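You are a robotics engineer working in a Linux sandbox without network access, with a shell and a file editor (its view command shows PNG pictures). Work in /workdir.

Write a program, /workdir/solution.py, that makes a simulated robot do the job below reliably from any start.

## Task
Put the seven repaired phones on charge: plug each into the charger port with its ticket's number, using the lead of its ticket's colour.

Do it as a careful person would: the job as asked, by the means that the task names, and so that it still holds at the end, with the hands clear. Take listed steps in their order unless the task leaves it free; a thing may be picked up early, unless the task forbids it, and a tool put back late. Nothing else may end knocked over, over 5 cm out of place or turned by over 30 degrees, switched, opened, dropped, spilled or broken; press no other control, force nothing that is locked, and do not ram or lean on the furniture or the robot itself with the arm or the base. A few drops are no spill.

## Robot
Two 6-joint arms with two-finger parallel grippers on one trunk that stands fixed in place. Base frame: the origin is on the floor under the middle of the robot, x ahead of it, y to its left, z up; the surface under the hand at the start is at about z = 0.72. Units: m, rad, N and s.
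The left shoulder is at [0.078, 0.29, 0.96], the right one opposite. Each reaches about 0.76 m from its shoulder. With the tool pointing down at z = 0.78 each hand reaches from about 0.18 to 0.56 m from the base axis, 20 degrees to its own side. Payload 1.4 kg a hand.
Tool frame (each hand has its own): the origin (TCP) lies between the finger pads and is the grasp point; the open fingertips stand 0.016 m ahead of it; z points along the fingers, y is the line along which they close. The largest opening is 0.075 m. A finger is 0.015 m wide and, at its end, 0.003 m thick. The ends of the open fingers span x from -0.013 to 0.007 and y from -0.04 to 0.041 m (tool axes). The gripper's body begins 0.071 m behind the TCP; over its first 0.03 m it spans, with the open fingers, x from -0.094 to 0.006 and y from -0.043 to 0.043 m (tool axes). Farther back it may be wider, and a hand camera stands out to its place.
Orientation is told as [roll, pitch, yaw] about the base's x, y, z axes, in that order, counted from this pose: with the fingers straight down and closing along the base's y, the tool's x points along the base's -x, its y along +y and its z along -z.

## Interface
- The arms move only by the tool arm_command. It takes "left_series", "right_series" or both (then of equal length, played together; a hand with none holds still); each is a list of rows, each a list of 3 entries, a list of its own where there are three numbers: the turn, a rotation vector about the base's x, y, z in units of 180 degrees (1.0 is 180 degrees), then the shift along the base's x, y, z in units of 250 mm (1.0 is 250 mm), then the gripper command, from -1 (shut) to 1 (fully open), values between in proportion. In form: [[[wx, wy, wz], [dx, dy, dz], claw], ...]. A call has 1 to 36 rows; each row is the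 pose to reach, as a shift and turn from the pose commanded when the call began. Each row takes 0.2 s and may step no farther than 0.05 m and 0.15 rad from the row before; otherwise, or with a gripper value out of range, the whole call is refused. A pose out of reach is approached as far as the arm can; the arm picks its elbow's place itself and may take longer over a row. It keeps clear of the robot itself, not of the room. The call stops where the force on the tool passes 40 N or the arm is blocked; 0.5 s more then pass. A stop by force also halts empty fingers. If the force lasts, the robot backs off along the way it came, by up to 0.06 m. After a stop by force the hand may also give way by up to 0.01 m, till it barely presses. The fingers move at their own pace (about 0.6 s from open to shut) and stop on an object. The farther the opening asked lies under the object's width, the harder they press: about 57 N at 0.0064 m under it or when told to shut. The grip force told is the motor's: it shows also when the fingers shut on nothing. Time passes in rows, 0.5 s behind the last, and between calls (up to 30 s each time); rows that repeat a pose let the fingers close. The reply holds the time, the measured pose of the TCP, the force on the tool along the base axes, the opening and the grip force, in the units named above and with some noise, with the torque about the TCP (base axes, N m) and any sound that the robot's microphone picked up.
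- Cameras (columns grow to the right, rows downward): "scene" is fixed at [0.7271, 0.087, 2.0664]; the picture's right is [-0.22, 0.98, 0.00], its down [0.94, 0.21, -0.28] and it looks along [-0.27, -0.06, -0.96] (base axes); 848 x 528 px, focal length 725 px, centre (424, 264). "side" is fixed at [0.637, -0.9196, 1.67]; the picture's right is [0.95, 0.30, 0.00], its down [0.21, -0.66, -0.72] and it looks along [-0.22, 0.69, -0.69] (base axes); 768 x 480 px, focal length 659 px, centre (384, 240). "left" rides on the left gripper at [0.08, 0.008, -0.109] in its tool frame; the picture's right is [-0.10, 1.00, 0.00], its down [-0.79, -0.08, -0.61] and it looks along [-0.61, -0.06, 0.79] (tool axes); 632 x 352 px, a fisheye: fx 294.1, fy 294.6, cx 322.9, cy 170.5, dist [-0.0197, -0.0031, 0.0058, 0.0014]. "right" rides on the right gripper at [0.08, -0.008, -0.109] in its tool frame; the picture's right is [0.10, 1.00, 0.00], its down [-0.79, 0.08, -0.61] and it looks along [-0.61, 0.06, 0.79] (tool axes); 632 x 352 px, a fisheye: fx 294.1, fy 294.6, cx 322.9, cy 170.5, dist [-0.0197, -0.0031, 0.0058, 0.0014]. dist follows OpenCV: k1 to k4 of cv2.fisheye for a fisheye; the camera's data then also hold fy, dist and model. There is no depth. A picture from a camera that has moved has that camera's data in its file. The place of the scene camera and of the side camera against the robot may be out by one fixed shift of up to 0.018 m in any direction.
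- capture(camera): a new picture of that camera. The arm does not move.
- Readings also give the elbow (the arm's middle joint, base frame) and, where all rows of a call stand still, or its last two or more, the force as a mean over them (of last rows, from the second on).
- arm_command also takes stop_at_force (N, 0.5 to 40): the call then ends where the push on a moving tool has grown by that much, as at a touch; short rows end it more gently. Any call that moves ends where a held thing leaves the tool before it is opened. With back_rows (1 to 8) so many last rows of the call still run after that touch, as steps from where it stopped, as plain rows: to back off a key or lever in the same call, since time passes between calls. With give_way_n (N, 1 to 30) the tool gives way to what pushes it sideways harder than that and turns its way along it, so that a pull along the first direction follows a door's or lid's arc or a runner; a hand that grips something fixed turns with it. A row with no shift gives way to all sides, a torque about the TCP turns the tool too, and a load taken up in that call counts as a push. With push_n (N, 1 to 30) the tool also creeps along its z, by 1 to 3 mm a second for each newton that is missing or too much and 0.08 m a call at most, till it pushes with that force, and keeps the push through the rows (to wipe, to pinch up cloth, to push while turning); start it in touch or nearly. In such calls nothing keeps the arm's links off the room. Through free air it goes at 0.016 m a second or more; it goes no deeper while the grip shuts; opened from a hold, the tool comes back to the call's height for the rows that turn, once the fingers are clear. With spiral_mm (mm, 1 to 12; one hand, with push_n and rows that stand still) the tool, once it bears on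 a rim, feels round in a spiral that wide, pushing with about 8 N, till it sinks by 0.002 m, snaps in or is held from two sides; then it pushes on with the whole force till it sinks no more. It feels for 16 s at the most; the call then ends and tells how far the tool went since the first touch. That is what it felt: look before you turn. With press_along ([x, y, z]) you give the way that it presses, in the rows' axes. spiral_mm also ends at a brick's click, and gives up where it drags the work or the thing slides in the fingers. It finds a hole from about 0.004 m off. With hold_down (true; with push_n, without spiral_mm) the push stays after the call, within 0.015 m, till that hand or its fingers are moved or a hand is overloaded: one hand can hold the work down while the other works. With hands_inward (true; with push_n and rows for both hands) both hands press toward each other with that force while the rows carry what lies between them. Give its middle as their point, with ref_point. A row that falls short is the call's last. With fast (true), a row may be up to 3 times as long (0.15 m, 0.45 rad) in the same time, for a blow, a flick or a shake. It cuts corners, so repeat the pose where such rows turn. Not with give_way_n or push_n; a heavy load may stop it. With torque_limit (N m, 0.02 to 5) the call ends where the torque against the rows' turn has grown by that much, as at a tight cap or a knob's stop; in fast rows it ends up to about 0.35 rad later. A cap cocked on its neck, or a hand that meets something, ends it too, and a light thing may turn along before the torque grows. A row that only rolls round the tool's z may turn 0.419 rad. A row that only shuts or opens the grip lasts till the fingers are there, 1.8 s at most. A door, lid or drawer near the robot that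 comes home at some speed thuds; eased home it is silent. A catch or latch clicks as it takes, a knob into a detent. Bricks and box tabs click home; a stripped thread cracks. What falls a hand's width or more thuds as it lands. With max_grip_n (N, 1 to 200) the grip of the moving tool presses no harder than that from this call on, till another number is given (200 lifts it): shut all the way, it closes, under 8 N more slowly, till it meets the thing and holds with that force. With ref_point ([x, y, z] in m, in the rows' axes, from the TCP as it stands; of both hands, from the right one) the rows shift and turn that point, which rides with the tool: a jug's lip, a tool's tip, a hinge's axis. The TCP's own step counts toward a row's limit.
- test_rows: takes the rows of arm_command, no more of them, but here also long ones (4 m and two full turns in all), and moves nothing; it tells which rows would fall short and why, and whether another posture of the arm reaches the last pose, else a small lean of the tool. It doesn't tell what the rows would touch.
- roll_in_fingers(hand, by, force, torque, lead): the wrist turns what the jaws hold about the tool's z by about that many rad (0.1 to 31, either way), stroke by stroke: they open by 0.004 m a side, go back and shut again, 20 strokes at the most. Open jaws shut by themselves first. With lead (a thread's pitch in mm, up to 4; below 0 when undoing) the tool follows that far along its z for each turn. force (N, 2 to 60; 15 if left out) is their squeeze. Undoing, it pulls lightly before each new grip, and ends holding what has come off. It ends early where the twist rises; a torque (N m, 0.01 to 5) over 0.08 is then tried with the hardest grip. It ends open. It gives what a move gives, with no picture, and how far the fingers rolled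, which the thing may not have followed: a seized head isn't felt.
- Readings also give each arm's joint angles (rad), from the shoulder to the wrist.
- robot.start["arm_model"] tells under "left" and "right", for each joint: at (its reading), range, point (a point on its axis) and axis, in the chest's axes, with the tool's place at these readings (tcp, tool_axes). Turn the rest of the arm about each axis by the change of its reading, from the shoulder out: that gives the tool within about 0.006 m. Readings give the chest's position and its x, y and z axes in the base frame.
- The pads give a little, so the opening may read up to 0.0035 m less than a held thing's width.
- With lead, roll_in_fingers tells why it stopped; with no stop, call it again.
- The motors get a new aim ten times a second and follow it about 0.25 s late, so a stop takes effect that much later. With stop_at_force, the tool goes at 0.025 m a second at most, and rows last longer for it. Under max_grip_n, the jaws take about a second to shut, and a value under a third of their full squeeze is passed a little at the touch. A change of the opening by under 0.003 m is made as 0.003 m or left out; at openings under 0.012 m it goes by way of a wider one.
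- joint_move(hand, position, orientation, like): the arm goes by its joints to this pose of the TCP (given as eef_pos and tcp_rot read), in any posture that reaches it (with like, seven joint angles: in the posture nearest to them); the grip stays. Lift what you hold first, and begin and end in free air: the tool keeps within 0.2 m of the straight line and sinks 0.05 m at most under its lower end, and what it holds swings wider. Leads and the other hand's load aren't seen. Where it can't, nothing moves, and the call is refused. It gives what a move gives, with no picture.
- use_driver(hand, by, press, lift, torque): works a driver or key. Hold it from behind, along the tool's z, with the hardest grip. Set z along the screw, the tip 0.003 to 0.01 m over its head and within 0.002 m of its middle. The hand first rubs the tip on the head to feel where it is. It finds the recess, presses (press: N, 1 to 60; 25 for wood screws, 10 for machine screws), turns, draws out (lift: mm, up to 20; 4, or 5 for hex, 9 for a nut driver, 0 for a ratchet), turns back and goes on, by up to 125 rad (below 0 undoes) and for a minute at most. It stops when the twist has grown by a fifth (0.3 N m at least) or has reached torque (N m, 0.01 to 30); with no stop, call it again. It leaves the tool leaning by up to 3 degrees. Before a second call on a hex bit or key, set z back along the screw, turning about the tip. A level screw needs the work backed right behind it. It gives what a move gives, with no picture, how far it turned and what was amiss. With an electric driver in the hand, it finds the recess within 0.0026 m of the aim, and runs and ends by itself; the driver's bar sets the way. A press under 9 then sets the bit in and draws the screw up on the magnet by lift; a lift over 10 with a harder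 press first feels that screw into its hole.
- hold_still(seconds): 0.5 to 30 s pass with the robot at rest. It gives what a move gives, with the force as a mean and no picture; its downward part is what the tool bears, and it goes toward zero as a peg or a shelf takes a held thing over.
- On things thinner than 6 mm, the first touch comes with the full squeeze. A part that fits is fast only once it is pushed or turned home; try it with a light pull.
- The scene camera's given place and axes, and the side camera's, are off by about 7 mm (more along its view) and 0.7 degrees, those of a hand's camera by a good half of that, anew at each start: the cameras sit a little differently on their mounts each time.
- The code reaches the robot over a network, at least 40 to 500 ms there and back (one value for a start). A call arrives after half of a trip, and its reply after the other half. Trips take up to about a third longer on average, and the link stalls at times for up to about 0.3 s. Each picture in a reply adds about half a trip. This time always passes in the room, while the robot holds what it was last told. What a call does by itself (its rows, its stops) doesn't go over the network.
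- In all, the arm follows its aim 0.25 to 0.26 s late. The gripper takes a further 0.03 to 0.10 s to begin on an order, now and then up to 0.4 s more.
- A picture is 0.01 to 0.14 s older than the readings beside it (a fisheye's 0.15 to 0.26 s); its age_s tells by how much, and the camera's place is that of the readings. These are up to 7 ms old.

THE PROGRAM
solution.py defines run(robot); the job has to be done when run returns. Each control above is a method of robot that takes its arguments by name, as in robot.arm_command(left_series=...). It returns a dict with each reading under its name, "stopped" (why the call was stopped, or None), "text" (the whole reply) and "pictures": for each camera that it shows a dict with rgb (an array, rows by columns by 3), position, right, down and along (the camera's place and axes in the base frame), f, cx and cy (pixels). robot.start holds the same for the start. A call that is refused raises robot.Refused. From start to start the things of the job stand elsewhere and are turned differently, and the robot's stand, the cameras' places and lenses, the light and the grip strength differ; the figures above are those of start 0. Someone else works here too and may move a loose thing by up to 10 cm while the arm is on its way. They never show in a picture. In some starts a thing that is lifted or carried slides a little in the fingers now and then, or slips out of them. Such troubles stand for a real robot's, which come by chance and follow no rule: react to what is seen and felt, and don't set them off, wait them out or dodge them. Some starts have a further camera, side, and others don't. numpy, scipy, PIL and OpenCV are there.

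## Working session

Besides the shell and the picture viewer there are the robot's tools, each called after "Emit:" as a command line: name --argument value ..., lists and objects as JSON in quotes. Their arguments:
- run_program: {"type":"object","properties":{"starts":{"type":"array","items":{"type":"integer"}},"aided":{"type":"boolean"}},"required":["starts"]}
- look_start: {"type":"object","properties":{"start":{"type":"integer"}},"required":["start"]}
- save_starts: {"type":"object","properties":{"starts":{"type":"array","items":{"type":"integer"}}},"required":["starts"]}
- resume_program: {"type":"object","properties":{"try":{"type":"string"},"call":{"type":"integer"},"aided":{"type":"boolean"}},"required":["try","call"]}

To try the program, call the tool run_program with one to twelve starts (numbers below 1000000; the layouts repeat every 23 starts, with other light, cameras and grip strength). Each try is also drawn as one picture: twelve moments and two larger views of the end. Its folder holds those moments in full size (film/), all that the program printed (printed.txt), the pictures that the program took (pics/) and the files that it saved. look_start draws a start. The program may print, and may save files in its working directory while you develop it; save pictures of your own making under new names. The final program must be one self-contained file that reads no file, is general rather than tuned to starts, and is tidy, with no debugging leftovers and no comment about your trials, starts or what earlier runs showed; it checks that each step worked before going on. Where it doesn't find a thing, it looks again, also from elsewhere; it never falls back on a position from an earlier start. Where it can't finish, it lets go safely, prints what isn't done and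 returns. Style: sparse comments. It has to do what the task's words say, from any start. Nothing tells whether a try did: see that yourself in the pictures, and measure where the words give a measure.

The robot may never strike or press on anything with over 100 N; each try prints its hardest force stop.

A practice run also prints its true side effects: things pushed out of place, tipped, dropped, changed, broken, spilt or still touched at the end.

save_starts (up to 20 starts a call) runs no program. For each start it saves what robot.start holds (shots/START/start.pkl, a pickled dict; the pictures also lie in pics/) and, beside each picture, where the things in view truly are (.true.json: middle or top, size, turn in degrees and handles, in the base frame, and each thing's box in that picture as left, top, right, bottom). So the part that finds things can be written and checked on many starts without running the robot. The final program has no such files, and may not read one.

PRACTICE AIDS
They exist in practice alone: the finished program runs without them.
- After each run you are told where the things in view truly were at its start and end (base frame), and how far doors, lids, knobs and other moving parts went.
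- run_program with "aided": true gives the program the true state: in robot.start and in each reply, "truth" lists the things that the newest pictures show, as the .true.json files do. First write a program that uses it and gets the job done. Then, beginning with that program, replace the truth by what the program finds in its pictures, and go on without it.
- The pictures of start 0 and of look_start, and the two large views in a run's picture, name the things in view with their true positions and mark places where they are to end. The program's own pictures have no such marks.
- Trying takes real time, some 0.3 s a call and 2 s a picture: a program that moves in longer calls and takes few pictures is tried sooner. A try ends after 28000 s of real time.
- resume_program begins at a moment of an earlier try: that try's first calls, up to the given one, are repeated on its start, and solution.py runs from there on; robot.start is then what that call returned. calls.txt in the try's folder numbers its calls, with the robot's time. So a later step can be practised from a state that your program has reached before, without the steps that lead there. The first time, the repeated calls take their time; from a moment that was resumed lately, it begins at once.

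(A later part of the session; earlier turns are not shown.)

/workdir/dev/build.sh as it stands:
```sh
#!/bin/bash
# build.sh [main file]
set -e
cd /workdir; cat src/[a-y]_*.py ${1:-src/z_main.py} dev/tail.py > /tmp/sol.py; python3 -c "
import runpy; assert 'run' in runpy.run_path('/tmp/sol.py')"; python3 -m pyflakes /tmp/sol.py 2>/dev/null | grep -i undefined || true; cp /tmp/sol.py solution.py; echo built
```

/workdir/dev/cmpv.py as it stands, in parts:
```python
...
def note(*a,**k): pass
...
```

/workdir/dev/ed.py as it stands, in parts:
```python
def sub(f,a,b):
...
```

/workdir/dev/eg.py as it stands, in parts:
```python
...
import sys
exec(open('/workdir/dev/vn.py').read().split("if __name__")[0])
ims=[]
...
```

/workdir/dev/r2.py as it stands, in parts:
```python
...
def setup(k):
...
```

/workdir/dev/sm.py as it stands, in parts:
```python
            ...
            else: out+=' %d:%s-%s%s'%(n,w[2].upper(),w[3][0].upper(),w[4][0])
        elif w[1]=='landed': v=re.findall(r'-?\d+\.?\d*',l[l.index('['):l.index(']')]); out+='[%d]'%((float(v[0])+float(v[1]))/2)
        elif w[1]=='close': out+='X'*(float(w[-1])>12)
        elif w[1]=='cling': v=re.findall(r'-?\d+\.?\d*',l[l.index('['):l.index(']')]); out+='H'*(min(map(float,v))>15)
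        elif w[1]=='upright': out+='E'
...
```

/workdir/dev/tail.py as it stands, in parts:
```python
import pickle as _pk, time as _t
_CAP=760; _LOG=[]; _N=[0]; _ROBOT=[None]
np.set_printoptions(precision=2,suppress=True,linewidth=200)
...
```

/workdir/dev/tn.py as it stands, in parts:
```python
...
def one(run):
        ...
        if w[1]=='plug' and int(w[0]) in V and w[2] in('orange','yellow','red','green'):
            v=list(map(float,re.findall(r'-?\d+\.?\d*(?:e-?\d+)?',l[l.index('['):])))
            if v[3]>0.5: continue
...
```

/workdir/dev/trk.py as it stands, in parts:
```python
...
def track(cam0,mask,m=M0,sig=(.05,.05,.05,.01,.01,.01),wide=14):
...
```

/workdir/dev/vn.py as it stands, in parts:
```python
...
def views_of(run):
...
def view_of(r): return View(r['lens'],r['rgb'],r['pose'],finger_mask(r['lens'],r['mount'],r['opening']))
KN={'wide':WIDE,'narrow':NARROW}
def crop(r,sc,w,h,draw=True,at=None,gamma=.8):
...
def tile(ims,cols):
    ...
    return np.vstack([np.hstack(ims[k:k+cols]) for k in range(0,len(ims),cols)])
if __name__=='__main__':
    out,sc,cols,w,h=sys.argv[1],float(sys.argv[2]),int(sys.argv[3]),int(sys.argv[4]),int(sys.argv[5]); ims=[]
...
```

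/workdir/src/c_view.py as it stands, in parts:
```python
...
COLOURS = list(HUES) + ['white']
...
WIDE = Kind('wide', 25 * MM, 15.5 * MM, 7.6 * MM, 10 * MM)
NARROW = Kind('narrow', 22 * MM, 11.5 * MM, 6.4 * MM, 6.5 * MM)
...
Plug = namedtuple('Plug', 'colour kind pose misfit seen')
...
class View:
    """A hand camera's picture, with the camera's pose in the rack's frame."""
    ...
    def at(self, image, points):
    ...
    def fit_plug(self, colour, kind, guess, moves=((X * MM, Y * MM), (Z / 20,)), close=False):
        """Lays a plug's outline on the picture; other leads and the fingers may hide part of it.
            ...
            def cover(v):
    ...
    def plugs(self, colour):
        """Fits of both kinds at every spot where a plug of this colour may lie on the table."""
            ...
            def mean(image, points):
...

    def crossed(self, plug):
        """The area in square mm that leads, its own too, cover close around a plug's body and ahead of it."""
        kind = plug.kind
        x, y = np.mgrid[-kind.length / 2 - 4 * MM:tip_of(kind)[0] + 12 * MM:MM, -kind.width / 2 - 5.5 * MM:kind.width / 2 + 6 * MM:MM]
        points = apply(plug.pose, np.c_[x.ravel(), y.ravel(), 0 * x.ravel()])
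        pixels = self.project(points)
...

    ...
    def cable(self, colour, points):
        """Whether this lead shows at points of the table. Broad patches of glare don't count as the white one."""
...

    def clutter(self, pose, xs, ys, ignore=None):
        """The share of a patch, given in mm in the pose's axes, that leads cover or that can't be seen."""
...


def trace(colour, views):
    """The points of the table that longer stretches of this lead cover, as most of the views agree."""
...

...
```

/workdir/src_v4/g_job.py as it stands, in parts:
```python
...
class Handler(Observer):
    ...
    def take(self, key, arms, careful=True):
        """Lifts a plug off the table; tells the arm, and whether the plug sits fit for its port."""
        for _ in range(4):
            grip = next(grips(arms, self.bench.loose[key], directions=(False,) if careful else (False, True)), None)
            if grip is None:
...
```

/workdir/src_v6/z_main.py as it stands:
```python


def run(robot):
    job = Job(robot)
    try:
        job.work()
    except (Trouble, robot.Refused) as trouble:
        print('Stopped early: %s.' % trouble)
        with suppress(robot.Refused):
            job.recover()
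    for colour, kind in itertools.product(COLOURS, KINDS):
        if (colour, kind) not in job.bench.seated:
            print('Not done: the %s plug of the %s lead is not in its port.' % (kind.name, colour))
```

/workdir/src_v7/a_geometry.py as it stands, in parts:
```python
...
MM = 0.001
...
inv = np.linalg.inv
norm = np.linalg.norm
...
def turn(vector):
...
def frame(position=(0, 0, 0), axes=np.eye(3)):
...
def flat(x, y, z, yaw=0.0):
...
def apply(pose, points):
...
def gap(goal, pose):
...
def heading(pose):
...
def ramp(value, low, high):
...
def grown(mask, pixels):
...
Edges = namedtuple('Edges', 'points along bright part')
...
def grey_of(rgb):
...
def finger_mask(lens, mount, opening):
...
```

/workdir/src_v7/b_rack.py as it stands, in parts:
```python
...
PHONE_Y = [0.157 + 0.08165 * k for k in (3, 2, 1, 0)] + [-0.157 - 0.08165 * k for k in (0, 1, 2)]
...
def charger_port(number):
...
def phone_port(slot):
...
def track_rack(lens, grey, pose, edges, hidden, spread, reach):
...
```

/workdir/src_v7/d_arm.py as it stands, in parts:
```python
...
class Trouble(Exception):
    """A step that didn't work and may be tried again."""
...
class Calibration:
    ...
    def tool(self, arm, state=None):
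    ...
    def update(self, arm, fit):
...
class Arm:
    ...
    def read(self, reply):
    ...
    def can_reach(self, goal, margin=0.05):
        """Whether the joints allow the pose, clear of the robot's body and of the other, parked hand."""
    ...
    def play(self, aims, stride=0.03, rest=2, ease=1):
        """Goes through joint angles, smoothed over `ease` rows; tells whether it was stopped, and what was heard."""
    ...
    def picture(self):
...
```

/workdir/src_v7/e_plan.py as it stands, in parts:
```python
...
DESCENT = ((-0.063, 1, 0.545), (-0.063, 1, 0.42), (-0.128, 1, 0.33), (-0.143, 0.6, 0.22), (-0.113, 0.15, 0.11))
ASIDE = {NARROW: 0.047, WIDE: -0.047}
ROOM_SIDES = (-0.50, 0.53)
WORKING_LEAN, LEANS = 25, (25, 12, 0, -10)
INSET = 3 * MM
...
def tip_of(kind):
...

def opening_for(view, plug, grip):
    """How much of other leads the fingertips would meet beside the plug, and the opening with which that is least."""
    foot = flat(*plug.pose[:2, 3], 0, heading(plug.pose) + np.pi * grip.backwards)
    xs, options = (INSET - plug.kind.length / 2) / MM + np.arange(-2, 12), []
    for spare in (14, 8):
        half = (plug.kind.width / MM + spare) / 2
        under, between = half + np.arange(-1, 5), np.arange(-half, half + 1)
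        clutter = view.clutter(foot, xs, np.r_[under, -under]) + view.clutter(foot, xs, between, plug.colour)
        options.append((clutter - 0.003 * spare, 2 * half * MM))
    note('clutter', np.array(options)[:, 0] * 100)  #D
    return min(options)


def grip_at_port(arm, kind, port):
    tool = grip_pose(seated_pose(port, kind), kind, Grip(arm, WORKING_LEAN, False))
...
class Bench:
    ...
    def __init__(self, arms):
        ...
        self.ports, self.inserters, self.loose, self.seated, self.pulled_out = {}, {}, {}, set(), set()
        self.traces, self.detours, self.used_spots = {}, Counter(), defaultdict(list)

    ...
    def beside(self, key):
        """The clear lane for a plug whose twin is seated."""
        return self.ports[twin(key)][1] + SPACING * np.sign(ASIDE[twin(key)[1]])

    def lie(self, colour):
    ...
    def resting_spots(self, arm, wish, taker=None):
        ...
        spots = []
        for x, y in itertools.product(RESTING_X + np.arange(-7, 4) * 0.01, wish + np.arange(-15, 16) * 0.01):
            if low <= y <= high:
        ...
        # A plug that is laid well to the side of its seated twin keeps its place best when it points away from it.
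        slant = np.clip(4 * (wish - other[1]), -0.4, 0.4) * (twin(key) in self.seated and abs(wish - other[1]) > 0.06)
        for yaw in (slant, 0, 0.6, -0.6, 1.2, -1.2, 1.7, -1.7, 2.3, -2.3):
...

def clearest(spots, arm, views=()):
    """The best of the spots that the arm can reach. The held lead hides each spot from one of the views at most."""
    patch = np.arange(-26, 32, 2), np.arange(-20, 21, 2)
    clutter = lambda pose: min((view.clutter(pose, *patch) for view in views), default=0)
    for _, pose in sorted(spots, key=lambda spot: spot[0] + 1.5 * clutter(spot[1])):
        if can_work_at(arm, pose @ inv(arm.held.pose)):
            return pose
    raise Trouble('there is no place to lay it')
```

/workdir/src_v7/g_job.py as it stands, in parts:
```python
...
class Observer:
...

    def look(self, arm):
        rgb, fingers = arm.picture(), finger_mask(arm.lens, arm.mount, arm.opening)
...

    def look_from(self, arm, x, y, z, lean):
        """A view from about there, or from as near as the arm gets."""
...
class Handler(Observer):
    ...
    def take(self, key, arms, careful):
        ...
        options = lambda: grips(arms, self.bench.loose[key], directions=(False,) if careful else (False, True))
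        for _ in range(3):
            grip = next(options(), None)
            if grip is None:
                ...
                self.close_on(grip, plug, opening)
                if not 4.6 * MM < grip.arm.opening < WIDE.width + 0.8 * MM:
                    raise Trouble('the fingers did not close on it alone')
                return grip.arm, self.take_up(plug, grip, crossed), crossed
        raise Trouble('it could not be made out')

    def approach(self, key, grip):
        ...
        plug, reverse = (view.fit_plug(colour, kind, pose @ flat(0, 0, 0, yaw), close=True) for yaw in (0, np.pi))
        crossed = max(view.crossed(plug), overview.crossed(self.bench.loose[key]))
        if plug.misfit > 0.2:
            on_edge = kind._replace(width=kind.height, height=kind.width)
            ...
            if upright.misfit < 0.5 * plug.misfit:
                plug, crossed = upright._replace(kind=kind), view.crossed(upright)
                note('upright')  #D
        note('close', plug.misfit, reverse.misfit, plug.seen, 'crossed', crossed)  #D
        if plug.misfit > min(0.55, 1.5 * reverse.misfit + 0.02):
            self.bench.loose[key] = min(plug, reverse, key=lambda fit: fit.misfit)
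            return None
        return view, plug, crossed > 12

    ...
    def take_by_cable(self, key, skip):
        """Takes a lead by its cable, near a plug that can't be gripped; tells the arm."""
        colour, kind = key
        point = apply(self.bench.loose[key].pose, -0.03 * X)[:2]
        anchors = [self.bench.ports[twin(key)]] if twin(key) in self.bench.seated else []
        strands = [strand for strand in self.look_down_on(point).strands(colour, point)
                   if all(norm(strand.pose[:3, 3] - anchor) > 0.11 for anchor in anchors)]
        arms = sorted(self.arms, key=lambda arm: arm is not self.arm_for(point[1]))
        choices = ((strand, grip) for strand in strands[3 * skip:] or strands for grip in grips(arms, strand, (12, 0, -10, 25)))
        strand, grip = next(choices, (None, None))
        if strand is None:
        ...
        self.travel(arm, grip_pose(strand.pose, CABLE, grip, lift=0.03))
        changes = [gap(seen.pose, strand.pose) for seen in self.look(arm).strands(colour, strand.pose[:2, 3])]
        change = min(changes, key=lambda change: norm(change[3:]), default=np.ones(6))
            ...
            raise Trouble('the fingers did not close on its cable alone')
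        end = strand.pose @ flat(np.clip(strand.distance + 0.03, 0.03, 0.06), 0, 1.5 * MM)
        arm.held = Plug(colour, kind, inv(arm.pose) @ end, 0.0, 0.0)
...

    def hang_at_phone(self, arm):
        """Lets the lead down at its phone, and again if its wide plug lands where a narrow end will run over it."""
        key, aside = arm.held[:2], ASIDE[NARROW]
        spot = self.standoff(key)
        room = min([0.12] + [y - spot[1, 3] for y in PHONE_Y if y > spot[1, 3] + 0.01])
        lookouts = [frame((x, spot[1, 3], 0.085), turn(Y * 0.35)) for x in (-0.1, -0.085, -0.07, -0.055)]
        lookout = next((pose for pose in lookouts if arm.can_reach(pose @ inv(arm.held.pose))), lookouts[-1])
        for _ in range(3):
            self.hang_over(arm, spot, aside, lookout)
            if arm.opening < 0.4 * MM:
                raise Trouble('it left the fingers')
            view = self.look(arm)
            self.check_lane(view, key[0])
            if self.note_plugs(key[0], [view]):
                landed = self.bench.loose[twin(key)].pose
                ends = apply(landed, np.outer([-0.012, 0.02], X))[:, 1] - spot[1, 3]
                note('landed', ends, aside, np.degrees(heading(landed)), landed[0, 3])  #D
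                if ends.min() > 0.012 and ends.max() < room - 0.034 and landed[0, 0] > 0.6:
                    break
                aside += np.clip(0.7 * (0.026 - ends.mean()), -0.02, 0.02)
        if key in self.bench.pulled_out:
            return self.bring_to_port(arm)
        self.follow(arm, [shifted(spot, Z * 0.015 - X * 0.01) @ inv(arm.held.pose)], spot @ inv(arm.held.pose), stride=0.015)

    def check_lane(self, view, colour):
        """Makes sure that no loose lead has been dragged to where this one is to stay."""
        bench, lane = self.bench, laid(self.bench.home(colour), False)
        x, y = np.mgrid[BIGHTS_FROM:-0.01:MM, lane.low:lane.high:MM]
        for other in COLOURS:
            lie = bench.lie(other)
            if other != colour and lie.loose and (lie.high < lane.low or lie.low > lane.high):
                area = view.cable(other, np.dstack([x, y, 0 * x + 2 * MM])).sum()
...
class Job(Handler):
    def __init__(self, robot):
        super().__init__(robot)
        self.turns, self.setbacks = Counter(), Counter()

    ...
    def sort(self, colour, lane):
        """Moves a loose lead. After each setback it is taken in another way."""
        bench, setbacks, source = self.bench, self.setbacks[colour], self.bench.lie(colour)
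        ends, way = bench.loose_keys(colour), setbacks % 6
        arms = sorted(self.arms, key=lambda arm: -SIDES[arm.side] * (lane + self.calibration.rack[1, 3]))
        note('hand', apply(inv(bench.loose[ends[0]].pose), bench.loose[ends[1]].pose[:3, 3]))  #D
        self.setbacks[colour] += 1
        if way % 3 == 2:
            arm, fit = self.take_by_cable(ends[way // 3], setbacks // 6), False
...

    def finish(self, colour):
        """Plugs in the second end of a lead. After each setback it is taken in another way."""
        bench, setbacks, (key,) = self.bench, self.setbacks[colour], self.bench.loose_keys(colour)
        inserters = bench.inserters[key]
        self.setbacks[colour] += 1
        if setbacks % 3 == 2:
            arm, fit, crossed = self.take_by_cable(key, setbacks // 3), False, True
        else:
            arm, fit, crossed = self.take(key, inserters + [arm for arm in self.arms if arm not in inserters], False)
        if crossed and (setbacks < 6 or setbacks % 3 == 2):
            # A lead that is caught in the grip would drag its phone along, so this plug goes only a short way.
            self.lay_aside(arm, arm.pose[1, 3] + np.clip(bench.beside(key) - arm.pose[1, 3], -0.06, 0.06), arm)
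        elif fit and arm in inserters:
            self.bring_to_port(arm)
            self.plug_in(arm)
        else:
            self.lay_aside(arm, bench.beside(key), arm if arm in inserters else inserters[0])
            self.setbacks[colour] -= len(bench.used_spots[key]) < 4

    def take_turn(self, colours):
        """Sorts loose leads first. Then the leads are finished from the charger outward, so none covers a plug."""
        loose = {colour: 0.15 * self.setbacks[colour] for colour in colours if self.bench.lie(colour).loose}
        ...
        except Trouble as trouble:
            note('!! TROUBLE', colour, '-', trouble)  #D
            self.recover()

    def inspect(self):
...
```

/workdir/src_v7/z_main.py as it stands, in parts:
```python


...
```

```bash
cd /workdir; python3 - <<'E'
exec(open('dev/ed.py').read())
# --- look again when the rack is lost
between('g_job.py',"    def look(self, arm):","    def look_from(",'''    def track(self, arm, rgb, hidden):
        """Corrects the hand's pose by the rack's edges in its picture; tells whether they were found."""
        expected, bare = self.calibration.tool(arm) @ arm.mount, np.ones(len(self.edges.points), bool)
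        for key in self.bench.seated:
            bare &= norm(self.edges.points - self.bench.ports[key], axis=1) > 0.015
        edges = Edges(*(column[bare] for column in self.edges))
        for spread, reach in (((0.008, 0.003), 6), ((0.03, 0.01), 16)):
            fit = track_rack(arm.lens, grey_of(rgb), expected, edges, hidden, spread, reach)
            self.tracked = fit.matched, fit.share, gap(fit.pose, expected) * 1e3  #D
            if fit.share > 0.5:
                self.calibration.update(arm, fit)
                arm.correction = gap(fit.pose @ inv(arm.mount), self.calibration.tool(arm))
                return True
        return False

    def look(self, arm):
        rgb, fingers = arm.picture(), finger_mask(arm.lens, arm.mount, arm.opening)
        if not self.track(arm, rgb, grown(fingers, 3)):
            note('lost', *self.tracked)  #D
            arm.play([])
            rgb = arm.picture()
            self.track(arm, rgb, grown(fingers, 3))
        view = View(arm.lens, rgb, arm.pose @ arm.mount, fingers)
        note('look', arm.side, *self.tracked, view=view, arm=arm)  #D
        return view

''')
# --- crossing: only ahead of the fingertips, in the close view
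between('c_view.py',"    def crossed(self, plug):","        points = apply(plug.pose, np.c_",'''    def crossed(self, plug):
        """The area in square mm that leads, its own too, cover close around a plug's front and ahead of it."""
        kind, half = plug.kind, plug.kind.width / 2 + 5.6 * MM
        x, y = np.mgrid[7 * MM - kind.length / 2:tip_of(kind)[0] + 10 * MM:MM, -half:half:MM]
''')
sub('g_job.py',"""        crossed = max(view.crossed(plug), overview.crossed(self.bench.loose[key]))
""","")
sub('g_job.py',"plug, crossed = upright._replace(kind=kind), view.crossed(upright)","plug = upright")
sub('g_job.py',"""plug.seen, 'crossed', crossed)  #D""","""plug.seen, overview.crossed(self.bench.loose[key]), 'crossed', view.crossed(plug))  #D""")
sub('g_job.py',"self.bench.loose[key] = min(plug, reverse, key=lambda fit: fit.misfit)","self.bench.loose[key] = min(plug, reverse, key=lambda fit: fit.misfit)._replace(kind=kind)")
sub('g_job.py',"return view, plug, crossed > 12","return view, plug._replace(kind=kind), view.crossed(plug) > 12")
sub('g_job.py',"""        for _ in range(3):
            grip = next(options(), None)""","""        for _ in range(4):
            grip = next(options(), None)""")
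sub('g_job.py',"""                if not 4.6 * MM < grip.arm.opening < WIDE.width + 0.8 * MM:
                    raise Trouble('the fingers did not close on it alone')
""","""                if not 4.6 * MM < grip.arm.opening < WIDE.width + 0.8 * MM:
                    raise Trouble('the fingers did not close on it alone')
                if twin(key) in self.bench.seated and abs(grip.arm.opening - twin(key)[1].width) < 0.8 * MM:
                    raise Trouble('the fingers closed on its other plug')
""")
# --- cable grip of an anchored lead
between('g_job.py',"        colour, kind = key\n        point = apply(self.bench.loose[key].pose, -0.03","        arms = sorted(self.arms, key=lambda arm: arm is not",'''        colour, kind = key
        view = self.look_down_on(apply(self.bench.loose[key].pose, -0.025 * X))
        self.note_plugs(colour, [view], reach=0.1)
        plug, anchored = self.bench.loose[key], twin(key) in self.bench.seated
        point = apply(plug.pose, -0.025 * X)[:2]
        usable = lambda strand: not anchored or runs_into(strand, plug)
        strands = list(filter(usable, view.strands(colour, point)))
''')
sub('g_job.py',"changes = [gap(seen.pose, strand.pose) for seen in self.look(arm).strands(colour, strand.pose[:2, 3])]","changes = [gap(seen.pose, strand.pose) for seen in filter(usable, self.look(arm).strands(colour, point))]")
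sub('g_job.py',"np.clip(strand.distance + 0.03, 0.03, 0.06)","np.clip(strand.distance + 0.025, 0.03, 0.06)")
sub('c_view.py',"def trace(colour, views):",'''def runs_into(strand, plug):
    """Whether a strand lies shortly behind this plug and heads for its sleeve."""
    way = (apply(plug.pose, -X * plug.kind.length / 2) - strand.pose[:3, 3]) * [1, 1, 0]
    return 0.012 < norm(way) < 0.085 and min(way @ plug.pose[:3, 0], way @ strand.pose[:3, 0]) > 0.9 * norm(way)


def trace(colour, views):''')
# --- face-down leads
between('g_job.py',"    def hang_at_phone(self, arm):","        if key in self.bench.pulled_out:",'''    def hang_at_phone(self, arm):
        """Lets the lead down at its phone, and again if its wide plug lands where a narrow end will run over it."""
        bench, key, side, aside = self.bench, arm.held[:2], 1, ASIDE[NARROW]
        spot = self.standoff(key)
        lookouts = [frame((x, spot[1, 3], 0.085), turn(Y * 0.35)) for x in (-0.1, -0.085, -0.07, -0.055)]
        lookout = next((pose for pose in lookouts if arm.can_reach(pose @ inv(arm.held.pose))), lookouts[-1])
        for _ in range(4):
            bench.sides[key[0]] = side
            bench.guess(twin(key), (LANDING_X, spot[1, 3] + side * LANDING_ASIDE))
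            self.hang_over(arm, spot, side * aside, lookout)
            if arm.opening < 0.4 * MM:
                raise Trouble('it left the fingers')
            view = self.look(arm)
            self.check_lane(view, key[0])
            if not self.note_plugs(key[0], [view], leeway=0.015):
                note('unseen')  #D
                continue
            landed = bench.loose[twin(key)].pose
            ends, slant = side * (apply(landed, np.outer([-0.012, 0.02], X))[:, 1] - spot[1, 3]), side * heading(landed)
            # A lead that hangs face down curls the other way, and comes to lie across its own wide plug.
            curled = 0.008 < ends.mean() - aside + 0.03 * slant < 0.07
            room = max(bench.room(key, side), 0.028) + 0.012 * curled
            note('landed', side * ends, aside, np.degrees(heading(landed)), landed[0, 3], bench.room(key, 1), bench.room(key, -1), 'curled' * int(curled))  #D
            if curled and bench.room(key, -side) > 0.022:
                side, aside = -side, ASIDE[NARROW]
            elif ends.min() > 0.012 and ends.max() < room and abs(slant) < 0.9:
                break
            else:
                wish = room - 0.012 if curled else min(LANDING_ASIDE, 0.006 + room / 2)
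                aside += np.clip(0.7 * (wish - ends.mean()), -0.02, 0.02)
''')
sub('e_plan.py',"ASIDE = {NARROW: 0.047, WIDE: -0.047}\n","ASIDE = {NARROW: 0.047, WIDE: -0.047}\nLANDING_X, LANDING_ASIDE = -0.11, 0.026\n")
sub('e_plan.py',"self.traces, self.detours, self.used_spots = {}, Counter(), defaultdict(list)","self.traces, self.sides, self.detours, self.used_spots = {}, {}, Counter(), defaultdict(list)")
sub('e_plan.py',"""        return self.ports[twin(key)][1] + SPACING * np.sign(ASIDE[twin(key)[1]])
""","""        return self.ports[twin(key)][1] + SPACING * np.sign(ASIDE[twin(key)[1]]) * self.sides.get(key[0], 1)

    def room(self, key, side):
        \"\"\"How far to one side of its phone a lead's wide plug may lie, clear of other leads and of those to come.\"\"\"
        y = self.ports[key][1]
        limits = [side * (port - y) - (0.034 if side > 0 else 0.046) for port in PHONE_Y if side * (port - y) > 0.01]
        fronts = [side * (np.array(self.lie(colour)[1:3]) - y) for colour in COLOURS if colour != key[0]]
        return min([0.086] + limits + [front.min() - 0.02 for front in fronts if front.max() > 0.01])
""")
# --- laying down
sub('e_plan.py',"np.arange(-7, 4) * 0.01","np.arange(-7, 3) * 0.01")
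sub('e_plan.py',"np.clip(4 * (wish - other[1]), -0.4, 0.4)","np.clip(6 * (wish - other[1]), -0.8, 0.8)")
between('e_plan.py',"def clearest(spots, arm, views=()):","        if can_work_at(arm, pose @ inv(arm.held.pose)):\n            return pose",'''def clearest(spots, arm, views=()):
    """The best of the spots that the arm can reach. The held lead hides each point from one of the views at most."""
    x, y = np.mgrid[-26:34:2, -20:21:2] * MM
    patches = np.array([apply(flat(*pose[:2, 3], 2 * MM, heading(pose)), np.c_[x.ravel(), y.ravel(), 0 * x.ravel()])
                        for _, pose in spots])
    cost = np.array([cost for cost, _ in spots])
    if views:
        own, others, hidden = np.swapaxes([view.cover(patches, arm.held.colour) for view in views], 0, 1)
        cost += 1.5 * (others.max(0) + (own + 0.3 * hidden).min(0)).mean(1)
    for _, pose in (spots[k] for k in cost.argsort()):
''')
between('c_view.py',"    def clutter(self, pose, xs, ys, ignore=None):","\n\ndef runs_into",'''    def cover(self, points, colour):
        """How much this lead, the other leads and the fingers each cover points of the table."""
        layers = ramp(self.share[colour], 0.25, 0.6), ramp(self.leads - self.share[colour], 0.25, 0.6)
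        return [self.at(layer * self.open, points) for layer in layers] + [1 - self.at(self.open, points)]
''')
between('e_plan.py',"def opening_for(view, plug, grip):","    note('clutter'",'''def opening_for(view, plug, grip):
    """How much of other leads the fingertips would meet beside the plug, and the opening with which that is least."""
    foot, options = flat(*plug.pose[:2, 3], 2 * MM, heading(plug.pose) + np.pi * grip.backwards), []

    def clutter(ys, weights):
        x, y = np.meshgrid((INSET - plug.kind.length / 2) / MM + np.arange(-2, 12), ys)
        return np.mean(view.cover(apply(foot, MM * np.dstack([x, y, 0 * x])), plug.colour), (1, 2)) @ weights

    for spare in (14, 8):
        half = (plug.kind.width / MM + spare) / 2
        under, between = half + np.arange(-1, 5), np.arange(-half, half + 1)
        met = clutter(np.r_[under, -under], (1, 1, 0.3)) + clutter(between, (0, 1, 0.3))
        options.append((met - 0.003 * spare, 2 * half * MM))
''')
# --- setbacks
sub('g_job.py',"bench, setbacks, source = self.bench, self.setbacks[colour], self.bench.lie(colour)","bench, setbacks, source = self.bench, int(self.setbacks[colour]), self.bench.lie(colour)")
sub('g_job.py',"""[:3, 3]))  #D
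        self.setbacks[colour] += 1
""","""[:3, 3]))  #D
""")
between('g_job.py',"    def finish(self, colour):","    def take_turn(",'''    def finish(self, colour):
        """Plugs in the second end of a lead. A plug that can't be taken is moved by its cable."""
        bench, setbacks, (key,) = self.bench, int(self.setbacks[colour]), self.bench.loose_keys(colour)
        inserters = bench.inserters[key]
        if setbacks % 3 == 2:
            arm, fit, crossed = self.take_by_cable(key, setbacks // 3), False, True
        else:
            arm, fit, crossed = self.take(key, inserters + [arm for arm in self.arms if arm not in inserters], False)
            self.crossings[colour] += crossed
            crossed &= self.crossings[colour] % 3 > 0
        self.setbacks[colour] = 0
        if crossed:
            # A lead that is caught in the grip would drag its phone along, so this plug goes only a short way.
            self.lay_aside(arm, arm.pose[1, 3] + np.clip(bench.beside(key) - arm.pose[1, 3], -0.04, 0.04), arm)
        elif fit and arm in inserters:
            self.bring_to_port(arm)
            self.plug_in(arm)
        else:
            self.lay_aside(arm, bench.beside(key), arm if arm in inserters else inserters[0])

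''')
sub('g_job.py',"self.turns, self.setbacks = Counter(), Counter()","self.turns, self.setbacks, self.crossings = Counter(), Counter(), Counter()")
sub('g_job.py',"""trouble)  #D
            self.recover()""","""trouble)  #D
            self.setbacks[colour] += 0.5 if any(arm.held for arm in self.arms) else 1
            self.recover()""")
E
grep -n "clutter(" src/*.py | cut -c1-140; python3 - <<'E'
import re,glob
o=[]
for f in sorted(glob.glob('/workdir/runs/028_*/notes.txt')):
    for l in open(f):
        w=l.split()
        if w[1]=='plug': mis=float(w[-3]); c=w[2][0].upper()
        if w[1]=='landed' and mis>.1: o.append('%s%.2f'%(c,mis))
print(o)
E
```

```text
src/e_plan.py:59:    def clutter(ys, weights):
src/e_plan.py:66:        met = clutter(np.r_[under, -under], (1, 1, 0.3)) + clutter(between, (0, 1, 0.3))
['O0.18', 'O0.47', 'O0.46', 'O0.46', 'Y0.39', 'Y0.43', 'Y0.44', 'O0.43', 'O0.44', 'O0.43', 'Y0.47']
```

```bash
cd /workdir; cat > dev/cr.py <<'E'
import sys,re
exec(open('/workdir/dev/vn.py').read().split("if __name__")[0])
def note(*a,**k): pass
from multiprocessing import Pool
def one(run):
    V=views_of(run); out=[]; last={}
    for l in open(run+'/notes.txt'):
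        w=l.split()
        if w[1:3]==['==','pick']: key=(w[3],w[4])
        if w[1]=='plug':
            v=list(map(float,re.findall(r'-?\d+\.?\d*(?:e-?\d+)?',l[l.index('['):]))); last[w[2],w[3]]=flat(v[0]*MM,v[1]*MM,KN[w[3]].height/2,np.radians(v[2]))
        if w[1]=='close' and float(w[2])<.55 and int(w[0])<530:
            r=V[int(w[0])]; view=view_of(r); p=view.fit_plug(key[0],KN[key[1]],last[key],close=True); new=view.crossed(p); old=float(w[-1])
            if old>12 or new>8:
                im=crop(r,1.1,170,150,False); cv2.putText(im,'%s %d>%d'%(run[-2:],old,new),(3,30),0,.5,(0,255,255),1); out.append(im)
    return out
if __name__=='__main__':
    ims=sum(Pool(2).map(one,sorted(glob.glob('runs/028_*'))),[]); cv2.imwrite('v/a.png',tile(ims,7))
E
python3 dev/cr.py; dev/build.sh && python3 dev/lint.py
```

```text
built
unused: []
unused defs: ['__getattr__']
```

View /workdir/v/a.png

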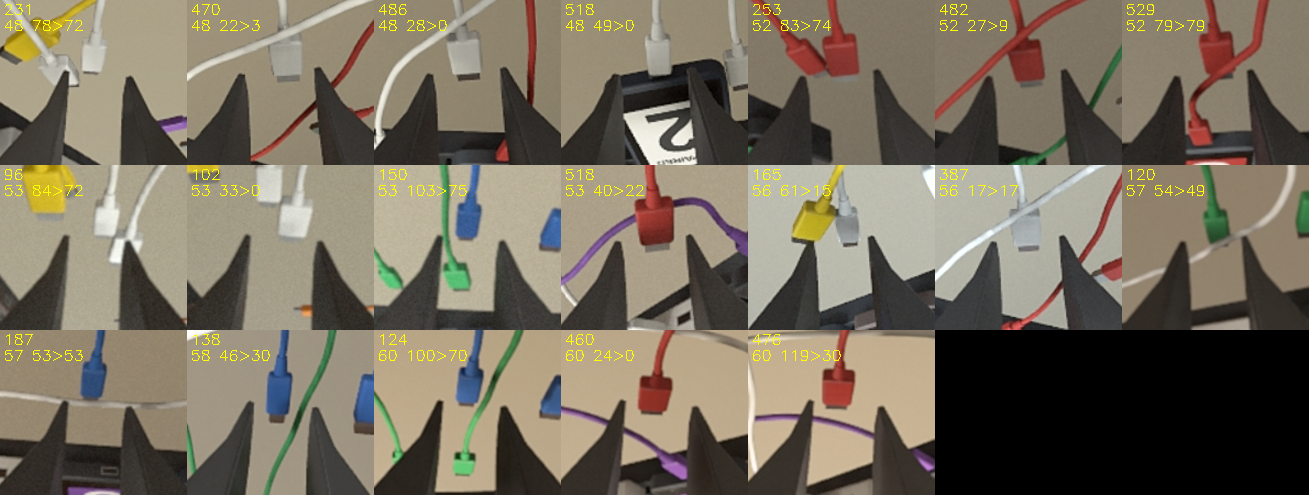

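```bash
cd /workdir; python3 - <<'E'
exec(open('dev/ed.py').read())
sub('c_view.py',"tip_of(kind)[0] + 10 * MM:MM","tip_of(kind)[0] + 6 * MM:MM")
E
sed -i 's/_CAP=760/_CAP=800/' dev/tail.py; sed -i "s/elif w\[1\]=='cling'/elif w[1] in('lost','unseen'): out+='('+w[1]+')'\n        elif w[1]=='cling'/; s#out+='\[%d\]'%((float(v\[0\])+float(v\[1\]))/2)#out+='[%d%s]'%((float(v[0])+float(v[1]))/2,'c'*('curled' in l))#" dev/sm.py; dev/build.sh && python3 dev/lint.py; python3 - <<'E'
# smoke test of the changed planning code
exec(open('/workdir/dev/r2.py').read().split("if __name__")[0])
exec(open('/workdir/dev/vn.py').read().split("if __name__")[0].split('\n',3)[3])
c,arms=setup(14); b=Bench(arms)
for s,(col,n) in enumerate((('green',1),('red',3),('white',2),('purple',5),('yellow',4),('blue',7),('orange',6))):
    b.assign((col,WIDE),charger_port(n)); b.assign((col,NARROW),phone_port(s)); b.seated.add((col,NARROW)); b.guess((col,WIDE),(-.11,PHONE_Y[s]+.026))
print([(round(b.room((c_,NARROW),1),3),round(b.room((c_,NARROW),-1),3)) for c_ in ('green','red','white','purple','yellow','blue','orange')])
V=views_of('runs/028_start53'); vs=[view_of(V[k]) for k in (504,506)]; h=V[506]['held']
a=arms[0]; a.held=Plug('red',WIDE,h[2],0,0); spots=b.resting_spots(a,b.beside(('red',WIDE)),arms[1]); t=time.time(); p=clearest(spots,a,vs); print(p[:2,3],np.degrees(heading(p)),time.time()-t,clearest(spots,a)[:2,3])
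v=view_of(V[518]); pl=v.fit_plug('red',WIDE,flat(-.052,.129,.004,-.9),close=True); print(opening_for(v,pl,Grip(a,25,False)))
v=view_of(V[554]); pl=[f for f in v.plugs('red')][0][0]; print(pl.pose[:2,3],[(s.pose[:2,3],round(s.distance,3),runs_into(s,pl)) for s in v.strands('red',apply(pl.pose,-.025*X)[:2])][:12])
E
```

```text
built
unused: []
unused defs: ['__getattr__']
[(0.086, np.float64(0.03)), (np.float64(0.048), np.float64(0.03)), (np.float64(0.048), np.float64(0.03)), (np.float64(0.048), 0.086), (0.086, np.float64(0.03)), (np.float64(0.048), np.float64(0.03)), (np.float64(0.048), 0.086)]
Traceback (most recent call last):
  File "<stdin>", line 8, in <module>
  File "<string>", line 4, in views_of
  File "<string>", line 2, in lens_of
NameError: name 'json' is not defined. Did you forget to import 'json'?
```

```bash
cd /workdir; python3 - <<'E'
exec(open('/workdir/dev/vn.py').read().split("if __name__")[0])
exec(open('/workdir/dev/r2.py').read().split("if __name__")[0])
c,arms=setup(14); b=Bench(arms)
for s,(col,n) in enumerate((('green',1),('red',3),('white',2),('purple',5),('yellow',4),('blue',7),('orange',6))):
    b.assign((col,WIDE),charger_port(n)); b.assign((col,NARROW),phone_port(s)); b.seated.add((col,NARROW)); b.guess((col,WIDE),(-.11,PHONE_Y[s]+.026))
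V=views_of('runs/028_start53'); vs=[view_of(V[k]) for k in (504,506)]; h=V[506]['held']
a=arms[0]; a.held=Plug('red',WIDE,h[2],0,0); spots=b.resting_spots(a,b.beside(('red',WIDE)),arms[1]); t=time.time(); p=clearest(spots,a,vs); print(p[:2,3],np.degrees(heading(p)),time.time()-t,clearest(spots,a)[:2,3])
v=view_of(V[518]); pl=v.fit_plug('red',WIDE,flat(-.052,.129,.004,-.9),close=True); print(opening_for(v,pl,Grip(a,25,False)))
v=view_of(V[554]); pl=[f for f in v.plugs('red')][0][0]; print(pl.pose[:2,3],[(s.pose[:2,3],round(float(s.distance),3),bool(runs_into(s,pl))) for s in v.strands('red',apply(pl.pose,-.025*X)[:2])][:12])
E
```

```text
[-0.075  0.14 ] -45.83662361046586 0.023665904998779297 [-0.085  0.14 ]
(np.float64(0.23344084191322326), 0.029500000000000002)
[-0.093  0.141] [(array([-0.1  ,  0.163]), 0.004, False), (array([-0.111,  0.191]), 0.026, True), (array([-0.112,  0.194]), 0.03, True), (array([-0.113,  0.197]), 0.032, True), (array([-0.113,  0.198]), 0.034, True), (array([-0.114,  0.201]), 0.036, True), (array([-0.115,  0.205]), 0.04, True), (array([-0.116,  0.208]), 0.044, True), (array([-0.116,  0.209]), 0.044, True), (array([-0.117,  0.212]), 0.048, True), (array([-0.117,  0.213]), 0.048, True), (array([-0.118,  0.216]), 0.052, True)]
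```

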